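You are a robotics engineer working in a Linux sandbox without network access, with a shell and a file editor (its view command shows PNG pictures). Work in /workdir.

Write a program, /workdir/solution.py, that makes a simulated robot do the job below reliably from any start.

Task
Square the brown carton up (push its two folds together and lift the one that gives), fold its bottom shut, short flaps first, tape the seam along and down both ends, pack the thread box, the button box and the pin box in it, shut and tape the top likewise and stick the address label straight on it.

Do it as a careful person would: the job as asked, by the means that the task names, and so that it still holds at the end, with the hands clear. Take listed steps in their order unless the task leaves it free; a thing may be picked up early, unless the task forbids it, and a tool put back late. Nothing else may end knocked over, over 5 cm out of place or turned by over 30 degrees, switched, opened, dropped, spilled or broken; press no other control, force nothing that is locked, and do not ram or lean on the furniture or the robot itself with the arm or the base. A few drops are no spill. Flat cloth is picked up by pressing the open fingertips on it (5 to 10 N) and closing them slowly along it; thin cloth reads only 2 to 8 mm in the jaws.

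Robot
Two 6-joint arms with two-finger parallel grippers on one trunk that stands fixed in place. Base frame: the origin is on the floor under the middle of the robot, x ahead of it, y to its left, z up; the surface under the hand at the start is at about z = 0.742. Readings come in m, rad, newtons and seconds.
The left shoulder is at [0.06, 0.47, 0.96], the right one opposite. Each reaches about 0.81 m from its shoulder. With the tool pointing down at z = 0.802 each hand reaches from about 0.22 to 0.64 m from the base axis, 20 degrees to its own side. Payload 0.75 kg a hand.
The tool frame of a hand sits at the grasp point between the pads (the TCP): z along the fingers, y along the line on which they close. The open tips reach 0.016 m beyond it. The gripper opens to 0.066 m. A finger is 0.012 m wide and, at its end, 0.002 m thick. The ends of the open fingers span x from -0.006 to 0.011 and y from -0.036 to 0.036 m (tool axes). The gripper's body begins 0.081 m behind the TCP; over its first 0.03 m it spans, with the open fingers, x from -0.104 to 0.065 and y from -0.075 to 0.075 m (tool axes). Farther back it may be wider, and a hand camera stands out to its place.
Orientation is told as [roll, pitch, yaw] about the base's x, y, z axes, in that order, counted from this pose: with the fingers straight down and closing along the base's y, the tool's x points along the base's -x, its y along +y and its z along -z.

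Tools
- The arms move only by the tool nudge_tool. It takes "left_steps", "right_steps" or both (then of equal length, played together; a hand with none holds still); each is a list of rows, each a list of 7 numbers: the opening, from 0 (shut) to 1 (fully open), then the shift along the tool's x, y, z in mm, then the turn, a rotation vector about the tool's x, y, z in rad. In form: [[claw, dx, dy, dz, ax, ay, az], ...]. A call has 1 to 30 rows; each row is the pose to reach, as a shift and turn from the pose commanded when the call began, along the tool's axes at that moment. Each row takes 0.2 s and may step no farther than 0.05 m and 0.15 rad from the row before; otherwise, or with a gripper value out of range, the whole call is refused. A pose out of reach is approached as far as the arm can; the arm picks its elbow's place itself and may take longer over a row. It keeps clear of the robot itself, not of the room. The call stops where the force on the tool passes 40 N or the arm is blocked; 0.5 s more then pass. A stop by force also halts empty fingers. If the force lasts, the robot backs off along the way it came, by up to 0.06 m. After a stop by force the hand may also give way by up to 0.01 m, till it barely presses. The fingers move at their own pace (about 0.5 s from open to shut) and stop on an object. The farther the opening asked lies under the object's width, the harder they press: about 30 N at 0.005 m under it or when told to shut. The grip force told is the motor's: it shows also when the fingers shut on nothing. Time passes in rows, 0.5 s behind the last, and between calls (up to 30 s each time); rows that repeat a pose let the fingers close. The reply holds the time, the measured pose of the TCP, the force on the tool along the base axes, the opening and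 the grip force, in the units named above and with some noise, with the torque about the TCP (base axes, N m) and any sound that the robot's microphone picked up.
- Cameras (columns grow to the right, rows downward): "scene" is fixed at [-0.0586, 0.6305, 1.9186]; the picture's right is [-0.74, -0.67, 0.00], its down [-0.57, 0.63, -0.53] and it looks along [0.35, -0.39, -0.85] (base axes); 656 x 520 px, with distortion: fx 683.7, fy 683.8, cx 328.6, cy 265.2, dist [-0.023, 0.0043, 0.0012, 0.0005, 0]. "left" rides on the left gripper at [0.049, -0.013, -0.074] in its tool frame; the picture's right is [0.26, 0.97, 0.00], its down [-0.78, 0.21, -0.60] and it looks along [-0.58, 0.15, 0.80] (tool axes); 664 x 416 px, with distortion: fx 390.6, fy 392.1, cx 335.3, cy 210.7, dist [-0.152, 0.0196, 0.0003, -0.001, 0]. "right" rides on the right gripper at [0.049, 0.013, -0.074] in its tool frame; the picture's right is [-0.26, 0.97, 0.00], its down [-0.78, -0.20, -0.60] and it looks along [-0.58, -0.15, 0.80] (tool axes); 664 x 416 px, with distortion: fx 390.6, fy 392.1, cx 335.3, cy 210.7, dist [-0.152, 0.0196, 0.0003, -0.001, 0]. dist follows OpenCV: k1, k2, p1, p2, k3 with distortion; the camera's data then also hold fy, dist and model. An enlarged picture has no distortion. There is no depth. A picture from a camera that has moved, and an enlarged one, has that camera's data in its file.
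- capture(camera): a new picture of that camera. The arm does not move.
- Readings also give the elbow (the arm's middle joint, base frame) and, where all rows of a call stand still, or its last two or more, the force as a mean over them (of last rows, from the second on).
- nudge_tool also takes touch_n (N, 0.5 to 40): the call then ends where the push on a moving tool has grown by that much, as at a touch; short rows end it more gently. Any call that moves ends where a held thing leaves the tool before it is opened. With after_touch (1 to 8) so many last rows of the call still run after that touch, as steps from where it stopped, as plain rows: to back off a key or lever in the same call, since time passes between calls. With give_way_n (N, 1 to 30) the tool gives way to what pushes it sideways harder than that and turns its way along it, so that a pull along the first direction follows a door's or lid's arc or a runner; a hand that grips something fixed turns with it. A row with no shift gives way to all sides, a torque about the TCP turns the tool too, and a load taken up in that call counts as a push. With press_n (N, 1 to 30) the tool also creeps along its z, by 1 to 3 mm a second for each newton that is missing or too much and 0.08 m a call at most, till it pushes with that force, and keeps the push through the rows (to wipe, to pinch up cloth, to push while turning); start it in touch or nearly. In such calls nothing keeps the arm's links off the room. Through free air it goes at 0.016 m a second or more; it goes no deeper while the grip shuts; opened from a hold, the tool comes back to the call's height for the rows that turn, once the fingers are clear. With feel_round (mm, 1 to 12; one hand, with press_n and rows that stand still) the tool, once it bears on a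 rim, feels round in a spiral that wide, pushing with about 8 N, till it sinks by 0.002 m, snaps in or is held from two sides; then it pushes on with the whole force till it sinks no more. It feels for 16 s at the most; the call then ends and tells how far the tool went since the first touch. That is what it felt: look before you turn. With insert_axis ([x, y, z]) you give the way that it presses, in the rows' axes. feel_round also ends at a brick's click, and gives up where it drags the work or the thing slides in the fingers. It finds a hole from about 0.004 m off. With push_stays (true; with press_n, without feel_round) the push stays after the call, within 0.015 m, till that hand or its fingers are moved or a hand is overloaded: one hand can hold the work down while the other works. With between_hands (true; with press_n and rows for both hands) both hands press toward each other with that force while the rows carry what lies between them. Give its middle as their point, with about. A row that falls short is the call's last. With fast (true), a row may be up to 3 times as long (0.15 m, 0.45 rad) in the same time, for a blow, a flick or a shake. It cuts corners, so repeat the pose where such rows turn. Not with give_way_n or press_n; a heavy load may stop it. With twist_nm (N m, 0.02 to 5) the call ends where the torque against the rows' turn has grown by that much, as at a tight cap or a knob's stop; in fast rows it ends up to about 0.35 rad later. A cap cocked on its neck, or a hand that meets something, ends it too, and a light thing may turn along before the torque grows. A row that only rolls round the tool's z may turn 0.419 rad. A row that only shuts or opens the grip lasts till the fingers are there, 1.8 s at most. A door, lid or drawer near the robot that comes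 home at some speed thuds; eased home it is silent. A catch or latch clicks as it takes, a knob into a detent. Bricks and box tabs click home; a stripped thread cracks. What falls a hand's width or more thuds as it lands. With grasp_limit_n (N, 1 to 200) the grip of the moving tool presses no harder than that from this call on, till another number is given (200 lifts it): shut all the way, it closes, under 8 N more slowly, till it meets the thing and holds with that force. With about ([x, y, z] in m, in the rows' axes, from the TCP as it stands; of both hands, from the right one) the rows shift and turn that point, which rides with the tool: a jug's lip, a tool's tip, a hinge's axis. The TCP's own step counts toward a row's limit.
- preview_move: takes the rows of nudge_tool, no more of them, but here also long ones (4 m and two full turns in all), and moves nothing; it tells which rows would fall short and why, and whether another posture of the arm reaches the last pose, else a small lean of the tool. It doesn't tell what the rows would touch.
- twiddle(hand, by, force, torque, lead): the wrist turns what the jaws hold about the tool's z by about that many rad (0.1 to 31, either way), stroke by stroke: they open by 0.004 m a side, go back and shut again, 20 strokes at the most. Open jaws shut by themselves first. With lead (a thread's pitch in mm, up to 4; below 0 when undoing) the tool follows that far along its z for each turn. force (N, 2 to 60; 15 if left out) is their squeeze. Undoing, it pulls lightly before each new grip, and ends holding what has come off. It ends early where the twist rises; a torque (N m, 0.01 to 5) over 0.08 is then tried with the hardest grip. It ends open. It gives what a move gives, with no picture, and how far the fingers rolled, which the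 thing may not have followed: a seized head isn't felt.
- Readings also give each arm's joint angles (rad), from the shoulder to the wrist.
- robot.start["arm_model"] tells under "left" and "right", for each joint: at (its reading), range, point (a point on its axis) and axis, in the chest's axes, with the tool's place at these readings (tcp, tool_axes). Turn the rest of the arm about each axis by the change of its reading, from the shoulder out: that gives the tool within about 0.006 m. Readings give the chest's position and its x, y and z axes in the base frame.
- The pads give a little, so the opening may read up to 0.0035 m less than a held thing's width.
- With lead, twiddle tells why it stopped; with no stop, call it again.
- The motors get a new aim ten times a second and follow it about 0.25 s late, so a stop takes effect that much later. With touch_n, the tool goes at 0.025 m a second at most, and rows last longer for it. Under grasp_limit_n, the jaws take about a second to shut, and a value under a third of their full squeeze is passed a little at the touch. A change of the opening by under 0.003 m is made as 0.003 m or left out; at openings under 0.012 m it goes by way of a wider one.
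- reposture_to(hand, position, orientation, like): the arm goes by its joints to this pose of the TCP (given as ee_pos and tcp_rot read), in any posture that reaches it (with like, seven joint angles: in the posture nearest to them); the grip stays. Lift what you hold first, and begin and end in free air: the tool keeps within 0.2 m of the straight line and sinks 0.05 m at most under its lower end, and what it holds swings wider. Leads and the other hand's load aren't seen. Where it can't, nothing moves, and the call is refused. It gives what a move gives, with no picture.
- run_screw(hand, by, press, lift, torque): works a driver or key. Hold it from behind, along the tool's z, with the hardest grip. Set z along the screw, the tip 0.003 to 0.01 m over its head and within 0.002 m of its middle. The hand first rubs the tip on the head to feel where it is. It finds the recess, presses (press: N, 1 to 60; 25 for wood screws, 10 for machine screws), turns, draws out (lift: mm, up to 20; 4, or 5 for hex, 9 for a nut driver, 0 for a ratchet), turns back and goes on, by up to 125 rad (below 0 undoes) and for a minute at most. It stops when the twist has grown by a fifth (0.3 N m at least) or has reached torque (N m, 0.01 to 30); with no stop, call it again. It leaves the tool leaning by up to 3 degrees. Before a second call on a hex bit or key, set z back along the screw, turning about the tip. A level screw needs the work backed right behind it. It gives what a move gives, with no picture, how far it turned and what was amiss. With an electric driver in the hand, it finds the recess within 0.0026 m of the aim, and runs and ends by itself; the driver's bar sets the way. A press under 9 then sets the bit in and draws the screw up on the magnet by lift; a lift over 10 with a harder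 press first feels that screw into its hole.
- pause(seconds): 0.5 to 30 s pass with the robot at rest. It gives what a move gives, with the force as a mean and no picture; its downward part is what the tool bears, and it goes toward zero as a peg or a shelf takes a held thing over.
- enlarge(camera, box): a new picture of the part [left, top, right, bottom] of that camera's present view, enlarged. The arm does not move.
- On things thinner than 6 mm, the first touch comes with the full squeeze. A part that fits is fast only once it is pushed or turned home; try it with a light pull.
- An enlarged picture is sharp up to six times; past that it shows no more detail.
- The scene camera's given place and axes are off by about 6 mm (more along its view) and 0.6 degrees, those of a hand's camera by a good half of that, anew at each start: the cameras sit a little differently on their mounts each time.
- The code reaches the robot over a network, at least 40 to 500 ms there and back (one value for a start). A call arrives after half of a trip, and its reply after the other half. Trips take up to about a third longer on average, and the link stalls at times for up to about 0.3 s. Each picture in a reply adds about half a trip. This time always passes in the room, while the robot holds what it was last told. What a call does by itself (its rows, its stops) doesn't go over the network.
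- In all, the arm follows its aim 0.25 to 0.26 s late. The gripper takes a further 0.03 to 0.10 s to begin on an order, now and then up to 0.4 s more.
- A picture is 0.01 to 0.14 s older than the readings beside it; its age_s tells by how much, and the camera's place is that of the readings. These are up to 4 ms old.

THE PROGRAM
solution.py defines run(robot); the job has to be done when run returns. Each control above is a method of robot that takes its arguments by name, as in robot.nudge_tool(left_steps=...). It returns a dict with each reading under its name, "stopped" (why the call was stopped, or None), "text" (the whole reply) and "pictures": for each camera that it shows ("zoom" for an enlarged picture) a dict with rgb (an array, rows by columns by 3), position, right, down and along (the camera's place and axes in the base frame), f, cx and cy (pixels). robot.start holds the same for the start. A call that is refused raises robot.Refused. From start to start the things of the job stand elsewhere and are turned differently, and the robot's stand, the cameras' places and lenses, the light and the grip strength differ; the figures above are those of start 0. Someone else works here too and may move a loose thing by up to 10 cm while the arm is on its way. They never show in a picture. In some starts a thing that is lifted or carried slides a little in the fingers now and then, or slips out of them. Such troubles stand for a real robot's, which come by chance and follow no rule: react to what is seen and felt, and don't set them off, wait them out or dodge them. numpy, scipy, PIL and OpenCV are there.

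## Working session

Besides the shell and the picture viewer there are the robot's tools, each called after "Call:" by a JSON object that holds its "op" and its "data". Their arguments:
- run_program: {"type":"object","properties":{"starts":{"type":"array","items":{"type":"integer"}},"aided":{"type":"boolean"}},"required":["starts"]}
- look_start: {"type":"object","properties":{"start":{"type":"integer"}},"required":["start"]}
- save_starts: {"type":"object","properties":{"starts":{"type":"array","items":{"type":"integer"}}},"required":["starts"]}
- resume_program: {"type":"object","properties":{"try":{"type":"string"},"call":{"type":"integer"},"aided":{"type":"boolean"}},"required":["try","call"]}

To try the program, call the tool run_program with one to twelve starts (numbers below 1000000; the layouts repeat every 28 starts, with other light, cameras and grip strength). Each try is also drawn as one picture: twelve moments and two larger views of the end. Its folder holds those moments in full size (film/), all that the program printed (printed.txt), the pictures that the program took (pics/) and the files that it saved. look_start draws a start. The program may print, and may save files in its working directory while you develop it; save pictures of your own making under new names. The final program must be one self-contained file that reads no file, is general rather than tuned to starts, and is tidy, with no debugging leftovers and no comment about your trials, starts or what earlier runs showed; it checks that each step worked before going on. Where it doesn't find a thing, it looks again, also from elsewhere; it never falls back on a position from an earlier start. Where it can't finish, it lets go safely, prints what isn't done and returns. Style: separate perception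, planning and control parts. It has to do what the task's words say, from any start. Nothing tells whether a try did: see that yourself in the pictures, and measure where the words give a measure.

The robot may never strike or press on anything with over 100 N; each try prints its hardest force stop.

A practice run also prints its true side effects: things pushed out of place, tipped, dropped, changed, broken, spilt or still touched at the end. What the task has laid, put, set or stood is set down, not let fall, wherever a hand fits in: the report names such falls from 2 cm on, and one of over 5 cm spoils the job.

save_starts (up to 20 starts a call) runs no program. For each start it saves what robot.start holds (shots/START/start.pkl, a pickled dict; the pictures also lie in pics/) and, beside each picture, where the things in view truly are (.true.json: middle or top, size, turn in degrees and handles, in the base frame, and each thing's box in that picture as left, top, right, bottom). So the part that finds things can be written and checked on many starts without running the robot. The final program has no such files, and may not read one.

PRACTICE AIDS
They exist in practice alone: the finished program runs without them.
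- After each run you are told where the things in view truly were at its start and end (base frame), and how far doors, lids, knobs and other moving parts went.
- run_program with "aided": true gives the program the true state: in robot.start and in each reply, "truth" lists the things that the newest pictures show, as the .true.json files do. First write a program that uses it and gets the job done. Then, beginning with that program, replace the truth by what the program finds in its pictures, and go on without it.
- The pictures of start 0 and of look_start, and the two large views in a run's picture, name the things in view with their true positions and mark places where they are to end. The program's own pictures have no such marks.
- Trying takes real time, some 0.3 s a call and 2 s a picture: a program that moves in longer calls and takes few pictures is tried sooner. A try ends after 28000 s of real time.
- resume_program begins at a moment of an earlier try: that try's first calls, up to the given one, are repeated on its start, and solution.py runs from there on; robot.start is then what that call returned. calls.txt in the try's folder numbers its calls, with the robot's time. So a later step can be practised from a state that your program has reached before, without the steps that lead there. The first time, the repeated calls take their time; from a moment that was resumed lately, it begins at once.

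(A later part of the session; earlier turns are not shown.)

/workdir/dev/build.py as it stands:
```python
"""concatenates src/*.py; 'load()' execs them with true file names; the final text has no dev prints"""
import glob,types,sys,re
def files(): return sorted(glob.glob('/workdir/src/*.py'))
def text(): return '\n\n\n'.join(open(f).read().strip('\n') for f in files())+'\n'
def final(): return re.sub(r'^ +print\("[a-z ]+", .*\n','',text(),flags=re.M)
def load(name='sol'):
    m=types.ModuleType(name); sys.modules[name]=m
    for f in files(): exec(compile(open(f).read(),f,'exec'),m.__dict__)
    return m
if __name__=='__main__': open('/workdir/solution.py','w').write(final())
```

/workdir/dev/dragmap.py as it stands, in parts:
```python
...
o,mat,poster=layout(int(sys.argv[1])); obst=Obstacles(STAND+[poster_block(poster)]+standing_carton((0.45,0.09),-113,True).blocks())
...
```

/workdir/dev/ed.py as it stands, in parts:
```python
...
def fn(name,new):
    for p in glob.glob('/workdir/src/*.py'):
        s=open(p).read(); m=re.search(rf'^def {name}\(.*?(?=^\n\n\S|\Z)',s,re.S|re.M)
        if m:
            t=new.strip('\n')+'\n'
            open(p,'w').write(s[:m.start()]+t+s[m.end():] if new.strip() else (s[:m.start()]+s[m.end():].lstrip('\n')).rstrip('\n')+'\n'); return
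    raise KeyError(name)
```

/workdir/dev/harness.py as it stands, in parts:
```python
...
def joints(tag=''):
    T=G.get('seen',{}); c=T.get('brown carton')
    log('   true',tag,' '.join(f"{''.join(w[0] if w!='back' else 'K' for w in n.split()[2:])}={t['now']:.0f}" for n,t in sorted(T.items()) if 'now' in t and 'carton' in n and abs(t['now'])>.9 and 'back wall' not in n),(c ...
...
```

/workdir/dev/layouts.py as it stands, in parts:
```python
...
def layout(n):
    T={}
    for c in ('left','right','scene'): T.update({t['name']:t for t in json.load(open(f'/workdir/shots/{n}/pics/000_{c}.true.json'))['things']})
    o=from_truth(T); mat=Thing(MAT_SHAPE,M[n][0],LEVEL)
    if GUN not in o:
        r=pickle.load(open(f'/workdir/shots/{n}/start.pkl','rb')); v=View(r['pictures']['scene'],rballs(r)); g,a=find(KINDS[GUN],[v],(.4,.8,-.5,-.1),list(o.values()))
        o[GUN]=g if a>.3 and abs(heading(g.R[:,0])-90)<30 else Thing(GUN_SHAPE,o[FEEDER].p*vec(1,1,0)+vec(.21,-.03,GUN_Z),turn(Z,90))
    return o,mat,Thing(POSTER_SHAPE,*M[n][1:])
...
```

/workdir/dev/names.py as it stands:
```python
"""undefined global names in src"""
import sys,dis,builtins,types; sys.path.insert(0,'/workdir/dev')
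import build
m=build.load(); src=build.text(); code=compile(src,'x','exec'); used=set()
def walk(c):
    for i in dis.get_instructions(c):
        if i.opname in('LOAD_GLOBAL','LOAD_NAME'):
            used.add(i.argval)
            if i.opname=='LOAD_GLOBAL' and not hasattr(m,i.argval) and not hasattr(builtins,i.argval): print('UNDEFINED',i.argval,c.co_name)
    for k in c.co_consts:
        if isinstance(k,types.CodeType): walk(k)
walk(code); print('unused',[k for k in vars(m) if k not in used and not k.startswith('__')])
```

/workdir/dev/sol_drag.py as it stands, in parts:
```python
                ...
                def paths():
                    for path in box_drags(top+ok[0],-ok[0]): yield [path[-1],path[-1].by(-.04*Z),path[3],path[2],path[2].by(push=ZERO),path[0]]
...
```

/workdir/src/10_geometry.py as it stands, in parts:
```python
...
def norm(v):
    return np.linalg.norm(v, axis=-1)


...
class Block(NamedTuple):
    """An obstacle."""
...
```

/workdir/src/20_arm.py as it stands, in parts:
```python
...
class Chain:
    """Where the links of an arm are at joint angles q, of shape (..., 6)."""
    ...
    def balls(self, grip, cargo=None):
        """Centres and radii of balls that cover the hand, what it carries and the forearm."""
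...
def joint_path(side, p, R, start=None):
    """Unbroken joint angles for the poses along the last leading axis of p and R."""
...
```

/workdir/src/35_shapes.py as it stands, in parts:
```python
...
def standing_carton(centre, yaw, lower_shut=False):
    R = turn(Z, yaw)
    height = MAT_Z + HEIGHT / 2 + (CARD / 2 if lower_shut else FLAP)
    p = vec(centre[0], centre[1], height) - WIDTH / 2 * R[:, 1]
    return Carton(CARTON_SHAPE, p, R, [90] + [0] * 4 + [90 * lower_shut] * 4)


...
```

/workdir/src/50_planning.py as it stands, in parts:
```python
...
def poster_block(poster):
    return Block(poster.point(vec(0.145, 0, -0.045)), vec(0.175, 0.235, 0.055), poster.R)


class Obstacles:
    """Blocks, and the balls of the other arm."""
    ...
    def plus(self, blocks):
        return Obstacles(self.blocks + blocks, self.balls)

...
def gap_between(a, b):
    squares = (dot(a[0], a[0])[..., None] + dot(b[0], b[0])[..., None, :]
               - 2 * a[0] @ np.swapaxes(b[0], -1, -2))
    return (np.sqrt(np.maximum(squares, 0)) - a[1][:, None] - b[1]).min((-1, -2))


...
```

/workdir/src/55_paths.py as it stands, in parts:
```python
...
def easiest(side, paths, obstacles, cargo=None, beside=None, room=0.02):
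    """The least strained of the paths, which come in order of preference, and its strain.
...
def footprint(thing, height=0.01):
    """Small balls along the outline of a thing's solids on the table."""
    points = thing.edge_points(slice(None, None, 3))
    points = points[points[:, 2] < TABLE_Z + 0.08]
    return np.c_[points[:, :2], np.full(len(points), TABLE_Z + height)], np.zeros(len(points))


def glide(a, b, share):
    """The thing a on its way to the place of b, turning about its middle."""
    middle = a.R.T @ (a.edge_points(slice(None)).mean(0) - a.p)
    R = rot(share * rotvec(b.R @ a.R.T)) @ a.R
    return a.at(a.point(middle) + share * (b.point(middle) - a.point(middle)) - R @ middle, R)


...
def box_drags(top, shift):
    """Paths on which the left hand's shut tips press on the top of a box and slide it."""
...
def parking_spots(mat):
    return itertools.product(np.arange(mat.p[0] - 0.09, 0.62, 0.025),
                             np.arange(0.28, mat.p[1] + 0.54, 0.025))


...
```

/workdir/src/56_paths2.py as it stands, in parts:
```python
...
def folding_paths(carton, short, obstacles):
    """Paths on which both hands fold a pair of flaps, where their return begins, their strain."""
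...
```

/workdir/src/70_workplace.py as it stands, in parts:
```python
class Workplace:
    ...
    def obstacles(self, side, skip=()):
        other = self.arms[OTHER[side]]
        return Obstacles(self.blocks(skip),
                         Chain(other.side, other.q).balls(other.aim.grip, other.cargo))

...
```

```bash
cd /workdir && sed -n 1,170p src/84_close*; grep -n "MAT_HALF" src/* | head -20; cat dev/ed.py
```

```text
def fold_flaps(place, short):
    """Folds a pair of the upper flaps farther than they are to stay, as they spring back."""
    arms, carton = place.arms, place.things[CARTON]
    paths, count, cost = folding_paths(carton, short, place.fixed())
    print("fold", cost)
    place.take_places({side: path[0] for side, path in paths.items()})
    if carton_has_moved(place):
        return
    arms.settle(*SIDES)
    arms.venture({side: path[1:count] for side, path in paths.items()}, 0.008, 0.03)
    arms.wait(15)
    arms.move({side: path[count:] for side, path in paths.items()}, step=0.02)
    pair = SHORT_FLAPS if short else LONG_FLAPS
    joints = carton.joints.copy()
    joints[list(pair)] = 85 if short else 52
    place.things[CARTON] = carton.at(joints=joints)
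    inspect(place, loose=pair)


def note_gun(hand, gun):
    hand.hold(GUN, gun, GUN_BALLS)
    hand.load, hand.load_centre = GUN_MASS, hand.held.p
    hand.tool_point, hand.upright = hand.held.point(ROLLER), hand.held.R[:, 2]


def measure_gun(place, camera):
    """Finds how the gun lies in the right hand.

    Gives by how many degrees it has swung farther than it should; NaN if it is not seen.
    """
    hand = place.arms[RIGHT]
    expected = hand.held.carried(HOME, hand.pose)
    views = [place.view(camera), place.close_view(expected.p, 0.2)]
    gun, fit = fit_held_gun(expected, hand.pose, views, list(place.things.values()))
    print("gun", round(float(fit), 2), (expected.R.T @ (gun.point(ROLLER) - expected.point(ROLLER)) * 1000).round(), np.degrees(rotvec(expected.R.T @ gun.R)).round())
    if fit < 0.3 or abs(hand.opening - HANDLE_WIDTH) > 0.006:
        return np.nan
    note_gun(hand, gun)
    return np.degrees(rotvec(HANGING_GUN.R.T @ hand.held.R)[1])


def gun_views(place):
    return [place.view(RIGHT), place.close_view(place.things[GUN].point(GUN_GRASP), 0.22)]


def reach_for_gun(place, paths):
    """Takes the right hand to the start of the easiest path; gives that, unless the gun moved."""
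    path = easiest(RIGHT, paths, place.fixed(without=GUN))[0]
    place.take_places({RIGHT: path[0]})
    path = last_look(place, GUN, gun_views(place), path)
    if path and place.gun_heading is None:
        place.gun_heading = heading(place.things[GUN].R[:, 0])
    return path


def swing_gun(place, angle):
    """Swings the gun about its roll, where it lies."""
    arms, path = place.arms, reach_for_gun(place, gun_swings(place.things[GUN], angle))
    if not path:
        return
    arms.move({RIGHT: path[0]})
    arms.settle(RIGHT)
    arms.move({RIGHT: path[1:3]}, step=0.01, hold=1)
    arms.move({RIGHT: path[3:]}, step=0.008)
    place.things[GUN] = swung(place.things[GUN], angle)
    locate(place, GUN, gun_views(place))


def find_gun(place):
    """Finds the gun again, unless it is in the hand, and lays it flat if it stands on its edge."""
    find_lost(place, [GUN])
    if GUN in place.things and abs(locate(place, GUN, gun_views(place)).R[2, 2]) < 0.5:
        path = reach_for_gun(place, gun_pushes(place.things[GUN]))
        if path:
            place.arms.move({RIGHT: path}, step=0.008)
            del place.things[GUN]
            find_lost(place, [GUN])


def take_gun(place):
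    """Grips the gun by its handle; lifted, it swings down until it bears on the palm."""
    arms, hand, gun = place.arms, place.arms[RIGHT], place.things[GUN]
    if gun.R[2, 2] < 0.5:
        raise Trouble("the gun does not lie on its plate")
    angle = plan_gun_swing(gun, place.fixed(without=GUN), place.beside(GUN))
    if angle:
        swing_gun(place, angle)
        return
    path = reach_for_gun(place, gun_grasps(gun))
    if not path:
        return
    goal, gun = path[1].by(place.grasp_rise * Z), place.things[GUN]
    arms.move({RIGHT: goal.by(0.025 * Z)})
    arms.settle(RIGHT)
    arms.move({RIGHT: goal}, step=0.01)
    arms.grip(RIGHT, 0.0, hold=6, grasp_limit_n=SWINGING_GRIPS[0])
    if abs(hand.opening - HANDLE_WIDTH) > 0.006:
        raise Trouble("the fingers missed the handle of the gun")
    lift = gun_lift(goal, gun, place.fixed(without=GUN))
    if place.gun_home is None:
        place.gun_lift, place.gun_home = lift, gun
    del place.things[GUN]
    hand.hold(GUN, HANGING_GUN.carried(HOME, hand.pose), GUN_BALLS)
    arms.move({RIGHT: lift[1]}, step=0.008, restarts=2)
    hand.load, hand.load_centre = GUN_MASS, vec(0.05, 0, 0.03)
    arms.move({RIGHT: lift[2:]}, step=0.005, restarts=2)
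    for grip in SWINGING_GRIPS:
        arms.grip(RIGHT, 0.0, hold=4, grasp_limit_n=grip)
        swing = measure_gun(place, RIGHT)
        if not swing < -9:
            break
    if abs(swing) > 9:
        put_gun(place)
    else:
        note_gun(hand, HANGING_GUN.carried(HOME, hand.pose))


def put_gun(place):
    """Lays the gun down where it was taken from; it swings back as its roller meets the table."""
    arms, hand = place.arms, place.arms[RIGHT]
    home, down, low, high = place.gun_lift
    place.travel(RIGHT, high)
    hand.tool_point = None
    arms.move({RIGHT: low}, step=0.01, restarts=2)
    arms.move({RIGHT: down}, step=0.005, restarts=2)
    hand.load = 0.0
    arms.move({RIGHT: home}, step=0.008, restarts=2)
    hand.let_go()
    place.things[GUN], place.gun_home = place.gun_home, None
    arms.grip(RIGHT, 0.6)
    arms.shift(RIGHT, 0.08 * Z)
    locate(place, GUN, gun_views(place))


def bear_down(place, path, force):
    """Brings the left hand down along a path to the top of the carton, and keeps it pressed."""
    arms, goal = place.arms, path[-1]
    arms.settle(LEFT)
    arms.move({LEFT: [goal.by(0.025 * Z), goal.by(push=-5 * Z), goal.by(push=-force * Z)]},
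              step=0.01)
    print("bear", (arms[LEFT].pose[0] - goal.p).round(4))
    if abs(arms[LEFT].pose[0][2] - goal.p[2]) > 0.008:
        raise Trouble("the left hand did not come to rest on the shut flaps")


def lift_off(place):
    """Lifts the left hand off the carton, drawing its tips back first as they may have sunk in."""
    aim = place.arms[LEFT].aim
    back, share = unit(-aim.R[:, 2] * vec(1, 1, 0)), norm(aim.push) / 16
    place.arms.move({LEFT: [aim.by(by * back, push=share * (pull * back - down * Z))
                            for by, pull, down in EASING_OFF]}, step=0.002, hold=1)
    place.arms.shift(LEFT, 0.06 * Z)


def shove_within_reach(place, costs):
    """Presses on the shut carton and slides it, if the next step is too hard where it stands."""
    for _ in range(3):
        carton = place.things[CARTON]
        shift = plan_shove(carton, costs, place.fixed(boxes=True), place.fixed(without=GUN),
                           place.things["mat"])
        print("shove", shift)
        if shift is None:
            return
        hold = easiest(LEFT, seam_holds(carton), place.fixed())[0]
        place.rest(RIGHT, around(carton.top, 0.15))
        place.travel(LEFT, hold[0])
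        if not carton_has_moved(place):
            bear_down(place, hold, 10)
            place.arms.move({LEFT: [hold[1].by(shift, push=force * unit(shift) - 10 * Z)
                                    for force in (4, 0)]}, step=0.005)
src/35_shapes.py:6:MAT_HALF, MAT_TINT = vec(0.145, 0.19), vec(-0.385, 0.37)
src/35_shapes.py:7:MAT_SHAPE = Shape([slab(*np.outer(MAT_HALF, (-1, 1)), (-0.0005, 0), "green")], 0.006)
src/55_paths.py:86:        beyond = (np.abs((tips - mat.p) @ mat.R)[:2] - MAT_HALF).max()
src/56_paths2.py:342:    beyond = np.maximum(np.abs(points - mat.p).max(0)[:2] - MAT_HALF, 0)
"""sub(file, old, new); fn(file, name, newsrc) replaces a top-level def"""
import re,glob
def path(k): return glob.glob(f'/workdir/src/{k}*.py')[0]
def sub(k,old,new,n=1):
    p=path(k); s=open(p).read(); assert s.count(old)>=1,(k,old); assert n!=1 or s.count(old)==1,('many',k,old); open(p,'w').write(s.replace(old,new))
def fn(name,new):
    for p in glob.glob('/workdir/src/*.py'):
        s=open(p).read(); m=re.search(rf'^def {name}\(.*?(?=^\n\n\S|\Z)',s,re.S|re.M)
        if m:
            t=new.strip('\n')+'\n'
            open(p,'w').write(s[:m.start()]+t+s[m.end():] if new.strip() else (s[:m.start()]+s[m.end():].lstrip('\n')).rstrip('\n')+'\n'); return
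    raise KeyError(name)
```

```bash
cd /workdir && grep -n "Block\b" src/* | head -20; grep -n "^class Obstacles" -A42 src/*; grep -n "MAT_Z =\|TABLE_Z =\|TABLE_Z," src/* | head; sed -n 335,350p src/56_paths2*; cat dev/D; cat dev/dragmap.py
```

```text
src/10_geometry.py:111:class Block(NamedTuple):
src/30_vision.py:200:            blocks.append(Block(place + axes @ (low + high) / 2, (high - low) / 2, axes))
src/50_planning.py:5:TABLE = Block(vec(0.7, 0, TABLE_Z - 0.2), vec(0.5, 1.2, 0.2))
src/50_planning.py:6:STAND = [Block(vec(-0.022, 0, 0.633), vec(0.2, 0.7, 0.2))] + [
src/50_planning.py:7:    Block(vec(0.06, y, z), half) for y in (-0.47, 0.47)
src/50_planning.py:9:CLUTTER = Block(vec(0.7, 0, TABLE_Z), vec(0.5, 0.7, 0.08))
src/50_planning.py:15:    return Block(vec(x, 0.1, TABLE_Z) + axes @ vec(0.2, 0, 0.15), vec(0.2, 0.33, 0.17), axes)
src/50_planning.py:19:    return Block(poster.point(vec(0.145, 0, -0.045)), vec(0.175, 0.235, 0.055), poster.R)
src/50_planning.py:22:class Obstacles:
src/50_planning.py-23-    """Blocks, and the balls of the other arm."""
src/50_planning.py-24-
src/50_planning.py-25-    def __init__(self, blocks, balls=None):
src/50_planning.py-26-        self.centres, self.halves, self.axes = (np.array(column) for column in zip(*blocks))
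src/50_planning.py-27-        self.blocks, self.balls = blocks, balls
src/50_planning.py-28-
src/50_planning.py-29-    def plus(self, blocks):
src/50_planning.py-30-        return Obstacles(self.blocks + blocks, self.balls)
src/50_planning.py-31-
src/50_planning.py-32-    def gap(self, centres, radii):
src/50_planning.py-33-        """The least distance from each set of balls, of shape (..., balls, 3)."""
src/50_planning.py-34-        local = centres @ np.hstack(self.axes) - np.einsum("bi,bij->bj", self.centres,
src/50_planning.py-35-                                                           self.axes).ravel()
src/50_planning.py-36-        beyond = np.abs(local.reshape(*centres.shape[:-1], -1, 3)) - self.halves
src/50_planning.py-37-        outside = np.maximum(beyond, 0)
src/50_planning.py-38-        gaps = (np.sqrt(dot(outside, outside)) + np.minimum(beyond.max(-1), 0)).min(-1)
src/50_planning.py-39-        gap = (gaps - radii).min(-1)
src/50_planning.py-40-        if self.balls is not None:
src/50_planning.py-41-            gap = np.minimum(gap, gap_between((centres, radii), self.balls))
src/50_planning.py-42-        return np.nan_to_num(gap, nan=-1.0)
src/50_planning.py-43-
src/50_planning.py-44-
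src/50_planning.py-45-def gap_between(a, b):
src/50_planning.py-46-    squares = (dot(a[0], a[0])[..., None] + dot(b[0], b[0])[..., None, :]
src/50_planning.py-47-               - 2 * a[0] @ np.swapaxes(b[0], -1, -2))
src/50_planning.py-48-    return (np.sqrt(np.maximum(squares, 0)) - a[1][:, None] - b[1]).min((-1, -2))
src/50_planning.py-49-
src/50_planning.py-50-
src/50_planning.py-51-def blocked_share(eyes, targets, balls):
src/50_planning.py-52-    """The share of the targets that the balls hide from each eye."""
src/50_planning.py-53-    rays = targets - eyes[..., None, :]
src/50_planning.py-54-    centres = balls[0] - eyes[..., None, :]
src/50_planning.py-55-    along = unit(rays) @ np.swapaxes(centres, -1, -2)
src/50_planning.py-56-    aside = dot(centres, centres)[..., None, :] - along ** 2
src/50_planning.py-57-    hidden = (aside < balls[1] ** 2) & (along > 0) & (along < norm(rays)[..., None])
src/50_planning.py-58-    return hidden.any(-1).mean(-1)
src/50_planning.py-59-
src/50_planning.py-60-
src/50_planning.py-61-def around(point, radius):
src/50_planning.py-62-    return point + radius * np.array([ZERO, X, -X, Y, -Y, 0.6 * Z, 0.5 * (X + Y), 0.5 * (X - Y),
src/50_planning.py-63-                                      -0.5 * (X + Y), 0.5 * (Y - X)])
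src/50_planning.py-64-
src/35_shapes.py:5:TABLE_Z, MAT_Z = 0.74, 0.742


# ---- the places to work at ----

def standing_cost(carton, fixed, mat):
    """How near a standing carton is to other things and to the edges of the mat and table."""
    points, radii = footprint(carton)
    beyond = np.maximum(np.abs(points - mat.p).max(0)[:2] - MAT_HALF, 0)
    return (np.maximum(1 - fixed.gap(points, radii) / 0.02, 0) ** 2 + 2 * beyond.sum()
            + (beyond[0] / 0.045) ** 3)


def gun_stretch(carton, held):
    """0 if the arm stays well bent all along the seam, 1 if it gets too straight to feel force."""
    path = taping_path(carton, held, TAPE_NEAR + TAPE_OVER + TAPE_OFF + TAPE_PRESS)
    return max((max(span_of(RIGHT, goal) for goal in path) - 0.55) / 0.038, 0) ** 2
#!/bin/bash
export OMP_NUM_THREADS=1; cd /workdir; python3 dev/dry.py $(seq 0 2 27) > /tmp/d1 2>&1 &  python3 dev/dry.py $(seq 1 2 27) > /tmp/d2 2>&1; wait; cat /tmp/d1 /tmp/d2 | cut -c1-${1:-300} | grep -v 's {}$' | head -40
import sys; sys.path.insert(0,'/workdir/dev')
from layouts import *
o,mat,poster=layout(int(sys.argv[1])); obst=Obstacles(STAND+[poster_block(poster)]+standing_carton((0.45,0.09),-113,True).blocks())
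print('mat',mat.p)
for name in ('pin box','thread box'):
  size=BOX_SIZES[name]
  def grasp(box): return easiest(LEFT,box_grasps(box,size,size[0]/2-0.018,range(PACKING[name][1],22,4)),obst)
  for x in (0.22,0.25,0.4,0.64,0.68,0.72,0.75,0.78,0.81):
    s=f'{x:.2f} '
    for y in np.arange(0.2,0.68,0.08):
        for a in (0,45,90,135):
            b=o[name].at(vec(x,y,o[name].p[2]),turn(Z,a))
            if obst.gap(*footprint(b))<0: s+='#'; continue
            p,c=grasp(b)
            if c<=1: s+='.'; continue
            t=time.time(); d=plan_box_drag(b,size[2],lambda t:grasp(t)[1],obst,mat)
            s+=('!' if p is None else '?') if d is None else str(min(9,int(norm(d[-1].p-d[0].p)/.025)))
        s+='  '
    print(s,flush=True)
```

```bash
cd /workdir && cat src/90_run*; grep -n "def venture" -A32 src/60*
```

```text
def recover(place):
    for side in SIDES:
        place.withdraw(side)


def persist(place, step, done, look_again, tries=6):
    """Repeats a step until it is seen to be done."""
    reason, troubled = "it did not work", False
    for _ in range(tries):
        try:
            if troubled:
                recover(place)
                look_again(place)
                if done(place):
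                    return
            troubled = False
            step(place)
            if done(place):
                return
        except FAILURES as trouble:
            reason, troubled = trouble, True
            print(f"Trying again, as {trouble}.")
    raise Trouble(reason)


def look_for_carton(place):
    """Finds the carton again, flat or opened to any angle, and with its flaps as they are."""
    carton = place.things[CARTON]
    if carton.R[2, 2] > 0.5:
        covered = carton.joints[list(LONG_FLAPS)].min() > 30
        flaps = LONG_FLAPS if covered else LONG_FLAPS + SHORT_FLAPS
        spot_carton(place, place.carton_before)
        inspect(place, flaps if carton.is_rigid else (0, *flaps), place.carton_before)
    elif carton.corner_angle > 50:
        spot_carton(place)
        inspect(place, loose=(0,))
    else:
        find_lost(place, BOX_SIZES)
        place.things[CARTON] = carton.with_joints(0, max(carton.corner_angle, 8))
        inspect(place, loose=(0,))


def square_carton(place):
    rises = itertools.cycle(TIP_RISES)

    def step(place):
        if place.things[CARTON].corner_angle < 12:
            lay_out(place)
        square_up(place, dict(zip(SIDES, next(rises))))

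    persist(place, step, lambda place: place.things[CARTON].corner_angle > 78, look_for_carton, 9)


def stand_carton(place):
    def step(place):
        if place.things[CARTON].corner_angle < 65:
            square_carton(place)
        stand_up(place)

    persist(place, step, lambda place: place.things[CARTON].R[2, 2] > 0.9, look_for_carton)


def bring_to_closing_place(place):
    """Draws the carton to where the hands can shut and tape it, unless they can where it is."""
    carton = place.things[CARTON]
    if place.closing_spot and apart(carton, place.closing_spot) < 0.008:
        return
    target, leeways = closing_place(place, carton.is_rigid), itertools.count(0.5, 0.4)

    def cost(carton):
        costs = (top_costs if carton.is_rigid else bottom_costs)(carton, place.fixed(without=GUN))
        return standing_cost(carton, place.fixed(boxes=True), place.things["mat"]) + sum(costs)

    def is_there(place):
        carton = place.things[CARTON]
        print("closing place", carton.centre.round(3), round(heading(carton.u)), target.centre.round(3), round(heading(target.u)), round(cost(carton), 2), round(cost(target), 2))
        return apart(carton, target) < 0.012 or cost(carton) < cost(target) + next(leeways)

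    if not is_there(place):
        persist(place, lambda place: draw_along(place, target), is_there, look_for_carton)
    place.closing_spot = place.things[CARTON]


def shut_flaps(place):
    for short, pair, angle in ((True, SHORT_FLAPS, 74), (False, LONG_FLAPS, 36)):
        def step(place):
            if place.things[CARTON].joints[UPPER + BACK] < 15:
                bring_to_closing_place(place)
            fold_flaps(place, short)

        persist(place, step, lambda place: place.things[CARTON].joints[list(pair)].min() > angle,
                look_for_carton)


def tape_up(place):
    hand = place.arms[RIGHT]

    def return_gun(place):
        if hand.holding:
            persist(place, put_gun, lambda place: not hand.holding, find_gun)

    def step(place):
        if not hand.holding:
            shove_within_reach(place, taping_costs)
            persist(place, take_gun, lambda place: hand.holding, find_gun, 8)
        if start_strip(place):
            run_strip(place)
            end_strip(place)
            return_gun(place)

    def look_again(place):
        return_gun(place)
        find_gun(place)
        look_for_carton(place)

    persist(place, step, lambda place: not hand.holding and tape_is_on(place), look_again, 5)


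def turn_carton_over(place):
    persist(place, turn_over, lambda place: place.things[CARTON].is_rigid, look_for_carton)


def pack_boxes(place):
    for name in PACKING:
        persist(place, lambda place: pack(place, name), lambda place: is_packed(place, name),
                inspect)


def stick_label(place):
    def step(place):
        shove_within_reach(place, labelling_costs)
        if not place.arms[RIGHT].holding:
            take_label(place)
        if place.arms[RIGHT].holding:
            lay_label(place)

    def dab(place):
        dab_label(place, loose_ends[0])
        del loose_ends[0]

    loose_ends = list(LABEL_ENDS)
    persist(place, step, lambda place: LABEL in place.things, inspect)
    persist(place, dab, lambda place: not loose_ends, inspect)
    if not label_is_on(place):
        raise Trouble("the label does not lie straight on the carton")


def tidy_up(place):
    """Swings the gun back to how it lay, as far as there is room, and takes the hands away."""
    def swing(place):
        gun = place.things[GUN]
        lack = wrap(place.gun_heading - heading(gun.R[:, 0]))
        return plan_swing_back(gun, lack, place.fixed(without=GUN), place.beside(GUN))

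    if place.things[GUN].R[2, 2] > 0.5 and abs(swing(place)) > 15:
        persist(place, lambda place: swing_gun(place, swing(place)),
                lambda place: abs(swing(place)) < 15, lambda place: locate(place, GUN, scan(place)))
    for side in SIDES:
        place.rest(side, around(place.things[CARTON].top, 0.15))


def give_up(place):
    """Backs off and sets down what the hands hold."""
    recover(place)
    try:
        if place.arms[LEFT].holding:
            set_box_down(place, footprint(place.things[CARTON]))
        if place.arms[RIGHT].holding == GUN:
            put_gun(place)
        if place.arms[RIGHT].holding == LABEL:
            place.travel(RIGHT, next(label_grasps(place.things[FEEDER]))[0]._replace(grip=0.0))
            place.arms.grip(RIGHT, 1.0)
    except FAILURES as trouble:
        print(f"A hand still holds something, as {trouble}.")


STEPS = ((calibrate, "finding the mat"), (survey, "finding the things"),
         (square_carton, "squaring the carton up"), (stand_carton, "standing it up"),
         (shut_flaps, "shutting its bottom"), (tape_up, "taping its bottom"),
         (turn_carton_over, "turning it over"), (pack_boxes, "packing the boxes"),
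         (bring_to_closing_place, "turning it round"), (shut_flaps, "shutting its top"),
         (tape_up, "taping its top"), (stick_label, "sticking the label on"),
         (tidy_up, "tidying up"))


def run(robot):
    place = Workplace(robot)
    for index, (step, _) in enumerate(STEPS):
        try:
            step(place)
        except FAILURES as trouble:
            give_up(place)
            left = ", ".join(name for _, name in STEPS[index:])
            print(f"Stopped, as {trouble}. Not done: {left}.")
            return
    print("The carton is packed, taped and labelled.")
233:    def venture(self, paths, step, lag):
234-        """Plays paths goal by goal; if a hand is held up, all go back the way they came."""
235-        ways_back = {side: [] for side in paths}
236-        try:
237-            for goals in zip(*paths.values()):
238-                for side, way in ways_back.items():
239-                    way.insert(0, self[side].aim._replace(push=ZERO))
240-                self.move(dict(zip(paths, goals)), step=step, hold=1)
241-                print("lag", [round(1000 * norm(self[side].pose[0] - self[side].aim.p)) for side in paths])
242-                if max(norm(self[side].pose[0] - self[side].aim.p) for side in paths) > lag:
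243-                    raise Stopped("a hand was held up")
244-        except Stopped:
245-            self.move(ways_back, step=step, restarts=2)
246-            raise
247-
248-    def shift(self, side, by, **options):
249-        aim = self[side].aim
250-        R = within_reach(side, aim.p + by, aim.R, ZERO, reach=0.598)
251-        self.move({side: Goal(aim.p + by, R)}, **options)
252-
253-    def lower(self, side, goal):
254-        """Goes down to a goal, or until the hand is held up."""
255-        hand = self[side]
256-        for stage in self._fill({side: goal}, 0.006, 0.1, 0)[side]:
257-            if hand.pose[0][2] - hand.aim.p[2] > 0.008:
258-                return
259-            self.move({side: stage})
260-
261-    def grip(self, side, opening, hold=3, **options):
262-        self.move({side: Goal(grip=opening)}, hold=hold, **options)
263-
264-    def settle(self, *sides, tolerance=0.001):
265-        """In free air: works off what the hands still lack of their aims."""
```

```bash
cd /workdir && python3 - <<'E'
import sys; sys.path.insert(0,'dev')
from ed import *
fn('plan_box_drag','''
def plan_box_drag(box, height, grasp_cost, obstacles, mat):
    """A path that slides a box to the nearest place where it is easy to take, if there is one.

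    The box must not meet the edge of the mat, which would trip it.
    """
    step = [Block(mat.p, vec(*MAT_HALF, 0.02), mat.R)]
    hurdles = obstacles.plus(step if Obstacles(step).gap(*footprint(box)) > 0 else [])
    trials = [box.at(vec(x, y, box.p[2])) for x, y in parking_spots(mat)]
    for trial in sorted(trials, key=lambda trial: norm(trial.p - box.p))[:80]:
        gap = min(hurdles.gap(*footprint(glide(box, trial, share))) for share in (0.3, 0.6, 1))
        if gap > 0.005 and grasp_cost(trial) < 0.2:
            path, cost = easiest(LEFT, box_drags(box.p + height / 2 * Z, trial.p - box.p),
                                 obstacles.plus([TABLE]), room=0.008)
            if cost < 1:
                return path
    return None
''')
E
python3 dev/names.py; export OMP_NUM_THREADS=1; time python3 dev/dragmap.py 24; . dev/f.sh; type f; grep -n "lag\|fold\|TROUBLE\|Trying\|track\|CKPT" runs/111_start136/log.txt | tail -70 | cut -c1-170
```

```text
unused ['run']
mat [0.5214 0.0597 0.742 ]
0.22 ..9.  ..8.  ..8.  ..8.  ..8.  ..8.  
0.25 ....  ....  ....  ....  ....  ....  
0.40 ????  ....  ....  ....  ....  ....  
0.64 ....  ....  ....  ....  ....  ....  
0.68 .44.  ....  ....  ....  ....  ....  
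0.72 9999  .44.  .44.  ..4.  ..4.  ..44  
0.75 9999  5655  5555  5555  5555  5555  
0.78 ##!#  9999  6666  6666  6666  6666  
0.81 ####  !!!!  !!!!  !!!!  !!!!  !!!!  
0.22 ##9#  ##8#  ##8#  ##8#  ##8#  ##8#  
0.25 ....  ....  ....  ....  ....  ....  
0.40 ?##?  ....  ....  ....  ....  ....  
0.64 ....  ....  ....  ....  ....  ....  
0.68 .44.  ..2.  ....  ....  ....  ....  
0.72 95!5  .664  .44.  ..4.  ..4.  ..44  
0.75 9999  5666  5555  5555  5555  5555  
0.78 ##!#  7777  6666  6666  6666  6666  
0.81 ####  !!##  !!!!  9999  !!!!  !!!!  
f is a function
f () 
{ 
    awk -F'[][]' -v a=$2 -v b=$3 '$2>=a && $2<=b' runs/$1/log.txt | sed 's/np.float64//g; s/\([0-9]\.[0-9]\{3\}\)[0-9]*/\1/g' | cut -c1-${4:-170}
}
1:[52] CKPT 0 t=146 real=95 cpu=3
8:[66] CKPT 1 t=169 real=115 cpu=6
24:[152] track [0.466 0.207 0.815] -91 [82.  1. -2. -2. -1.] 0.92
26:[152] CKPT 2 t=366 real=279 cpu=18
27:[159] track [0.465 0.207 0.815] -90 [82.  1. -2. -3.  5.] 0.78
30:[186] track [ 0.459 -0.032  0.861] -34 [81. -0. -1.  0.  0.] 0.74
32:[186] CKPT 3 t=433 real=329 cpu=22
34:[193] track [ 0.461 -0.032  0.861] -34 [82. -1. -0.  1.  0.] 0.8
36:[207] track [ 0.475 -0.05   0.861] -27 [84. -1. -0.  0. -0.] 0.77
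39:[207] fold 0.11990630901311314
40:[212] track [ 0.476 -0.05   0.861] -27 [85. -2. -1.  0. -1.] 0.77
42:[216] lag [2, 2]
43:[217] lag [5, 1]
44:[218] lag [5, 3]
45:[219] lag [8, 1]
46:[220] lag [6, 5]
47:[221] lag [29, 7]
48:[222] lag [42, 6]
49:[223] Trying again, as a hand was held up.
51:[235] track [ 0.488 -0.045  0.861] -35 [89. -1. 31.  0. 67.] 0.76
54:[240] track [ 0.488 -0.045  0.861] -36 [89. -2. 32.  1. 66.] 0.74
56:[255] track [ 0.462 -0.054  0.861] -35 [88. -1. 32. -1. 67.] 0.76
59:[255] fold 0.012464348375946023
60:[261] track [ 0.464 -0.054  0.861] -35 [89. -2. 31. -0. 69.] 0.75
62:[265] lag [2, 4]
63:[266] lag [1, 3]
64:[267] lag [14, 4]
65:[268] lag [10, 5]
66:[269] lag [8, 5]
67:[270] lag [11, 5]
68:[277] track [ 0.465 -0.057  0.861] -35 [88. -1. 53. -1. 68.] 0.78
70:[277] fold 1.9501609733581837
71:[282] track [ 0.467 -0.057  0.861] -36 [89. -2. 53. -0. 69.] 0.8
73:[286] lag [44, 14]
76:[288] Trying again, as a hand was held up.
78:[302] track [ 0.464 -0.054  0.861] -38 [88. -1. 53. -1. 67.] 0.77
80:[302] fold 1.9945961341693517
81:[307] track [ 0.466 -0.053  0.861] -38 [89. -2. 52. -1. 68.] 0.8
83:[311] lag [14, 3]
84:[312] lag [13, 4]
85:[313] lag [22, 2]
86:[314] lag [23, 3]
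87:[315] lag [22, 3]
88:[316] lag [25, 11]
89:[317] lag [22, 9]
90:[318] lag [27, 19]
91:[319] lag [51, 26]
92:[320] Trying again, as a hand was held up.
94:[332] track [0.357 0.026 0.861] -90 [93. 51. 28. 56. 70.] 0.3
97:[338] track [0.346 0.006 0.861] -78 [12.  0. 17. 74. 68.] 0.2
100:[344] track [0.246 0.058 0.861] -124 [  7.  85.  87. -22.  72.] 0.21
103:[345] Trying again, as the carton does not look as it should.
105:[357] track [0.288 0.049 0.861] -143 [ 46.  12.  10. -17.  28.] 0.3
108:[363] track [0.236 0.067 0.861] -140 [  5.  35. -45.  74.  63.] 0.16
111:[369] track [0.334 0.058 0.861] -140 [ 88.  24. -30.  88.  83.] 0.24
114:[370] Trying again, as the carton does not look as it should.
115:[370] TROUBLE 4 the carton does not look as it should ['<lambda>:88', 'shut_flaps:91', 'persist:23']
116:[370] CKPT trouble t=816 real=681 cpu=63
real	1m17.872s
user	1m16.635s
sys	0m0.071s
```

```bash
cd /workdir && cat dev/sol_full.py; grep -n "def full" -B2 -A45 dev/harness.py; cat dev/sol_drag.py; cat dev/flaptest.py | head -30; sed -n 262,280p runs/111_start136/calls.txt | cut -c1-120
```

```text
import sys; sys.path.insert(0,'/workdir/dev')
from harness import *
def run(robot): full(robot)
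125-
126-ALL=[named(f'{i}',s) for i,(s,_) in enumerate(STEPS)]
127:def full(robot,ckpt=None,upto=99): play(robot,ALL[int(ckpt.split('/')[1])+1 if ckpt else 0:upto],ckpt)
128-def peek(place,tag,c):
129-    place.shoot_closely(c.top,.2); T=G['seen']; o=f'{tag}'
130-    for s in SIDES:
131-        H=place.arms[s]; o+=f" |{s[0]} {(c.R.T@(H.tips-c.top)*1000).round().astype(int)} lag{(c.R.T@(H.pose[0]-H.aim.p)*1000).round().astype(int)} F{(c.R.T@H.force).round().astype(int)} g{H.opening*1000:.0f}"
132-    W=[vec(*T[k]['centre']) for k in ('brown carton','brown carton back wall') if k in T]
133-    if len(W)==2: o+=f" carton {(c.R.T@(np.mean(W,0)-c.centre)*1000).round().astype(int)}"
134-    log(o,' '.join(f"{''.join(w[0] if w!='back' else 'K' for w in n.split()[2:])}={t['now']:.0f}" for n,t in sorted(T.items()) if 'now' in t and 'flap' in n and abs(t['now'])>.9))
135-_measure=sol.measure_gun
136-def measure_gun(place,camera):
137-    r=_measure(place,camera); H=place.arms[RIGHT]; g=H.held.carried(HOME,H.pose); T=G.get('seen',{})
138-    if 'blue tape gun' in T:
139-        t=gun_truth(T['blue tape gun'],g.R); n=HANGING_GUN.carried(HOME,H.pose)
140-        log('  held',camera,round(float(r),1),'est-true',(g.R.T@(g.point(ROLLER)-t.point(ROLLER))*1000).round(),np.degrees(rotvec(t.R.T@g.R)).round(),'true-nominal roller',(n.R.T@(t.point(ROLLER)-n.point(ROLLER))*1000).round(),'grasp',(n.R.T@(t.point(GUN_GRASP)-n.point(GUN_GRASP))*1000).round(),np.degrees(rotvec(n.R.T@t.R)).round())
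141-    return r
142-sol.measure_gun=measure_gun
import sys; sys.path.insert(0,'/workdir/dev')
from harness import *
def drags(place):
    for name in BOX_SIZES:
        for d in (0.12*bearing(-5),None,None):
            box=place.things[name]; size=box_extent(name,box); obst=place.beside(name)
            if d is not None:
                ok=[s for s in (l*unit((box.p-SHOULDER[LEFT])*vec(1,1,0))@turn(Z,a) for l in (.2,.16,.12,.08) for a in (0,20,-20,40,-40)) if min(obst.gap(*footprint(box.at(box.p+f*s))) for f in (.3,.6,1))>.01 and norm((box.p+s-SHOULDER[LEFT])[:2])<.745 and (box.p+s)[1]<.6]
                if not ok: break
                top=box.p+size[2]/2*Z
                def paths():
                    for path in box_drags(top+ok[0],-ok[0]): yield [path[-1],path[-1].by(-.04*Z),path[3],path[2],path[2].by(push=ZERO),path[0]]
                path,c=easiest(LEFT,paths(),obst.plus([TABLE]),room=.008); log('push out',name,ok[0].round(3),c)
                if c>1.5: break
                drag_box(place,name,path); want=place.things[name].p; locate(place,name,[place.view(LEFT),place.close_view(want,.15)]); log('  now',place.things[name].p.round(3),'wanted',want.round(3))
            else:
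                r=come_above_box(place,name,size,size[0]/2-.018,range(PACKING[name][1],22,4)); want=place.things[name].p
                locate(place,name,[place.view(LEFT),place.close_view(want,.15)]); log('  came',bool(r),place.things[name].p.round(3),'wanted',want.round(3),round(heading(place.things[name].R[:,0])))
def run(robot):
    if any(t['name']=='pin box' and t['centre'][0]>.66 for t in robot.start['truth']): full(robot)
    else: play(robot,ALL[:2]+[drags],None)
"""replays carton tracking on logged shots: python3 dev/flaptest.py RUN.."""
import sys,re; sys.path.insert(0,'/workdir/dev')
from harness import *
def true_flaps(T,side):
    return [T.get(f'brown carton {side} {n} flap',{}).get('now',np.nan) for n in ('front','right','back','left')]
def cases(run):
    place=restore(run+'/0'); n0=G['n']; S=load_shots(run); place.calibration.balance_colours([decoded(d) for d in S if d['n']<=n0]); out=[]
    for i,d in enumerate(S):
        c=d['things'].get(CARTON)
        if c is None or c.R[2,2]<.9 or d['shot'].camera!='scene' or i<2: continue
        if [x['shot'].camera for x in S[i-2:i]]==['left','right'] and S[i-1]['n']-S[i-2]['n']>1 and c.joints[1:5].max()>30:
            out.append((d['n'],c,[place.calibration.view(decoded(x)) for x in (d,S[i-2],S[i-1])],[t for k,t in d['things'].items() if k!=CARTON],d['truth']))
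    return out
if __name__=='__main__':
  for run in sys.argv[1:]:
    for n,c,views,others,T in cases(run):
        tr=[f"{k.split()[-2][0]}{t['now']:.0f}" for k,t in sorted(T.items()) if 'flap' in k and abs(t.get('now',0))>9 and ('top' in k)==c.is_rigid]
        t0=time.time(); a,f=track_carton([c],views,others,(1,2,3,4))
        print(run,n,'was',c.joints[1:5].round(),'fit',a.joints[:5].round(),round(f,2),'true',*tr,f'{time.time()-t0:.1f}s')
262 599.7 s nudge_tool
263 600.8 s nudge_tool
264 602.3 s nudge_tool
265 606.0 s nudge_tool
266 607.5 s nudge_tool
267 608.7 s nudge_tool
268 610.1 s nudge_tool
269 611.8 s nudge_tool
270 613.5 s nudge_tool
271 629.3 s pause
272 632.0 s nudge_tool
273 635.1 s nudge_tool
274 635.5 s capture
275 638.3 s nudge_tool
276 638.7 s capture
277 639.2 s enlarge
278 642.4 s nudge_tool
279 646.7 s nudge_tool
280 647.1 s enlarge
```

```bash
cd /workdir && sed -n 60,124p dev/harness.py | cut -c1-220; sed -n 1,30p dev/layouts.py | cut -c1-200
```

```text
def play(robot,steps,ckpt=None):
    r=Proxy(robot); place=restore(ckpt,r) if ckpt else Workplace(r); G['place']=place
    if ckpt:
        was=[place.arms[h].read[0] for h in SIDES]; place.arms._note(robot.start)
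        if max(norm(place.arms[h].read[0]-w) for h,w in zip(SIDES,was))>.012: log('REPLAY DIVERGED'); return
    for i,s in enumerate(steps):
        try: s(place)
        except Trouble as e: log('TROUBLE',s.__name__,e,[f'{f.name}:{f.lineno}' for f in traceback.extract_tb(e.__traceback__)][1:]); save(place,'trouble'); return
        except Exception: log(traceback.format_exc()[-1200:]); return
        save(place,G.get('names',{}).get(i,s.__name__))
def truth_things():
    import layouts; return layouts.from_truth(G['truth'])
def joints(tag=''):
    T=G.get('seen',{}); c=T.get('brown carton')
    log('   true',tag,' '.join(f"{''.join(w[0] if w!='back' else 'K' for w in n.split()[2:])}={t['now']:.0f}" for n,t in sorted(T.items()) if 'now' in t and 'carton' in n and abs(t['now'])>.9 and 'back wall' not in n),(c
def errors(place):
    T=G['truth']; o=''
    for k,n,off,da in ((CARTON,'brown carton',ZERO,0),(GUN,'blue tape gun',vec(.037,.0075,0),0),(FEEDER,'address label',ZERO,90),*((b,b,ZERO,0) for b in BOX_SIZES)):
        if k in place.things and n in T:
            t=place.things[k]; o+=f" {k.split()[0]} {((t.p-vec(*T[n]['centre'])-turn(Z,T[n]['yaw'])@off)*1000).round().astype(int)[:2]}{wrap(heading(t.R[:,0])-T[n]['yaw']-da,KINDS[k].period):.0f}"
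    log('   errors',o)

def true_carton():
    T=G['truth']; W=[vec(*T[k]['centre']) for k in ('brown carton','brown carton back wall') if k in T]; return (np.mean(W,0).round(3),T['brown carton']['yaw'])
_track=sol.track
def track(*a,**k):
    r=_track(*a,**k); joints(str(true_carton())); return r
sol.track=track
def named(name,f): g=lambda p:f(p); g.__name__=name; return g

def true_gun():
    t=G.get('seen',{}).get('blue tape gun'); return t
_roll=sol.roll
def roll(place,stages,hold=0):
    r=_roll(place,stages,hold); spy(place,stages[-1]); return r
sol.roll=roll
def spy(place,tag):
    c=place.things[CARTON]; H=place.arms[RIGHT]; o=''
    if G.get('spy'):
        place.shoot_closely(H.point(),.1); g=H.held.carried(HOME,H.pose); T=G['seen']
        if 'blue tape gun' in T: t=gun_truth(T['blue tape gun'],g.R); o=f"true {(c.R.T@(t.point(ROLLER)-c.top)*1000).round()} rot {np.degrees(rotvec(g.R.T@t.R)).round(1)} {T.get('brown carton',{}).get('centre')}"
    log('  roll',tag,'at',(c.R.T@(H.point()-c.top)*1000).round(),o,'F',(c.R.T@H.force).round(),'g',round(H.opening*1000,1),'ff',round(G['last']['right_finger_force']),'q2',H.q[2].round(2))
_settle=Arms.settle
def settle(s,*sides,**k):
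    n=G['n']; e0=[(s[h].point()-s[h].point(s[h].aim[:2]))*1000 for h in sides]; _settle(s,*sides,**k)
    if G.get('spy'): log('  settle',G['n']-n,[(a.round(),((s[h].point()-s[h].point(s[h].aim[:2]))*1000).round()) for a,h in zip(e0,sides)])
Arms.settle=settle
def gun_truth(t,R):
    c=vec(*t['centre']); h=vec(*t['handles'][0])-c
    def f(x):
        Q=rot(x)@R; g=Q[:,0]
        return np.r_[(Q@[-.094,-.0175,0]-h)/.001,(Q[2,2]-np.cos(np.radians(t['tilt'])))/.01,g@turn(Z,t['yaw'])[:,1]/.01,x/.5]
    Q=rot(least_squares(f,np.zeros(3)).x)@R; return Thing(GUN_SHAPE,c+Q@vec(.037,.0075,0),Q)
_send=Arms._send
def send(s,rows,options):
    before={h:s[h].read_q.copy() for h in rows}
    try: _send(s,rows,options)
    except Trouble as e: show(G['place'],'STOP '+str(e)[:40],*rows); raise
    finally: note_move(s,rows,options,before)
def note_move(s,rows,options,before):
    with open('moves.pkl','ab') as f:
        for h,row in rows.items():
            H=s[h]; qs=[nearest_form(posture(h,c.p,c.R),H.read_q) for c in row[-3:]]
            pickle.dump(dict(n=G['n'],side=h,sent=qs,read=H.read_q,before=before[h],rub=H.rubbing,load=H.load,centre=H.load_centre,push=H.aim.push,bias=H.bias,step=H.in_step,opt=bool(options),off=H.offsets,aim=H.aimed_q)
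Arms._send=send
import sys; sys.path.insert(0,'/workdir/dev')
from vis import *
M=pickle.load(open('/workdir/dev/mats.pkl','rb'))
def from_truth(T):
    o={}
    if 'brown carton' in T: t=T['brown carton']; o[CARTON]=lying_carton(*t['centre'][:2],t['yaw'])
    for k in BOX_SIZES:
        if k in T: o[k]=Thing(BOX_SHAPES[k],vec(*T[k]['centre']),turn(Z,T[k]['yaw']))
    if 'address label' in T: t=T['address label']; o[FEEDER]=Thing(FEEDER_SHAPE,vec(*t['centre'][:2],LABEL_Z),turn(Z,t['yaw']+90))
    if 'blue tape gun' in T: t=T['blue tape gun']; R=turn(Z,t['yaw']); o[GUN]=Thing(GUN_SHAPE,vec(*t['centre'])+R@vec(.037,.0075,0),R)
    return o
def layout(n):
    T={}
    for c in ('left','right','scene'): T.update({t['name']:t for t in json.load(open(f'/workdir/shots/{n}/pics/000_{c}.true.json'))['things']})
    o=from_truth(T); mat=Thing(MAT_SHAPE,M[n][0],LEVEL)
    if GUN not in o:
        r=pickle.load(open(f'/workdir/shots/{n}/start.pkl','rb')); v=View(r['pictures']['scene'],rballs(r)); g,a=find(KINDS[GUN],[v],(.4,.8,-.5,-.1),list(o.values()))
        o[GUN]=g if a>.3 and abs(heading(g.R[:,0])-90)<30 else Thing(GUN_SHAPE,o[FEEDER].p*vec(1,1,0)+vec(.21,-.03,GUN_Z),turn(Z,90))
    return o,mat,Thing(POSTER_SHAPE,*M[n][1:])
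def fixed_blocks(o,poster): return STAND+[poster_block(poster)]+o[GUN].blocks()+o[FEEDER].blocks()
```

```bash
cd /workdir && cat > /tmp/rest.py <<'E'
import sys; sys.path.insert(0,'/workdir/dev')
from layouts import *
o,mat,poster=layout(24); obst=Obstacles(STAND+[poster_block(poster)])
for short,pair,cases in ((True,SHORT_FLAPS,((0,0),(20,20),(30,40),(40,55),(40,69),(69,40),(53,68),(68,53),(72,72),(60,86),(86,60),(40,86),(86,40),(31,67),(67,31),(10,86),(86,10))),(False,LONG_FLAPS,((0,0),(20,20),(30,34),(34,52),(52,34),(10,52),(52,10)))):
  for a,b in cases:
    c=standing_carton((0.465,-0.057),-35); j=c.joints.copy(); j[list(pair)]=a,b
    if not short: j[list(SHORT_FLAPS)]=85
    c=c.at(joints=j); paths,count,cost=folding_paths(c,short,obst)
    gaps=[round(1000*float(gap_between(*[Chain(s,joint_path(s,np.array([g.p for g in paths[s]]),np.array([g.R for g in paths[s]]))[i:i+1]).balls(paths[s][i].grip) for s in SIDES]).min())) for i in range(len(paths[LEFT]))]
    print(short,a,b,count,round(cost,2),gaps)
E
python3 /tmp/rest.py
```

```text
True 0 0 10 0.02 [141, 137, 110, 76, 39, 31, 48, 37, 35, 53, 35, 38, 72, 68, 76]
True 20 20 10 0.02 [94, 108, 81, 76, 39, 31, 48, 37, 35, 53, 35, 38, 72, 68, 76]
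True 30 40 10 0.02 [51, 81, 56, 56, 39, 31, 48, 37, 35, 53, 35, 38, 72, 68, 37]
True 40 55 10 0.19 [22, 62, 40, 40, 36, 33, 50, 38, 36, 54, 36, 39, 74, 64, 9]
True 40 69 10 0.63 [4, 48, 31, 31, 28, 32, 49, 38, 36, 54, 36, 39, 73, 54, -1]
True 69 40 10 0.91 [11, 52, 34, 34, 30, 33, 50, 38, 36, 54, 36, 39, 74, 60, 17]
True 53 68 10 1.87 [-2, 29, 17, 17, 18, 18, 31, 45, 42, 59, 42, 47, 54, 38, 10]
True 68 53 10 1.69 [4, 44, 28, 28, 30, 43, 57, 45, 42, 59, 42, 47, 80, 64, 7]
True 72 72 10 2.13 [2, 28, 17, 17, 18, 43, 57, 45, 42, 59, 42, 47, 80, 51, -8]
True 60 86 10 2.26 [-1, 30, 20, 20, 22, 40, 57, 45, 42, 59, 42, 47, 79, 55, 6]
True 86 60 10 1.96 [2, 30, 21, 21, 22, 40, 57, 45, 42, 59, 42, 47, 79, 57, -4]
True 40 86 10 1.03 [8, 47, 34, 34, 30, 40, 57, 45, 42, 59, 42, 47, 79, 64, 21]
True 86 40 10 1.53 [2, 37, 26, 26, 22, 17, 31, 45, 42, 59, 42, 47, 53, 44, 2]
True 31 67 7 0.02 [72, 84, 67, 67, 56, 45, 50, 73, 69]
True 67 31 7 0.03 [63, 76, 57, 57, 45, 42, 44, 74, 60]
True 10 86 7 0.02 [99, 100, 84, 73, 56, 45, 50, 73, 82]
True 86 10 7 0.03 [95, 96, 76, 65, 45, 42, 44, 74, 73]
False 0 0 7 0.01 [109, 103, 75, 33, 27, 24, 39, 40, 67, 105]
False 20 20 7 0.01 [54, 73, 46, 33, 27, 24, 39, 40, 67, 86]
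False 30 34 7 0.01 [16, 52, 27, 27, 27, 24, 39, 40, 67, 55]
False 34 52 7 0.0 [45, 57, 39, 39, 41, 39, 48, 70, 78]
False 52 34 7 0.0 [48, 52, 37, 37, 37, 37, 45, 63, 74]
False 10 52 7 0.0 [84, 78, 59, 44, 41, 39, 48, 70, 103]
False 52 10 7 0.0 [86, 72, 54, 40, 37, 37, 45, 63, 98]
```

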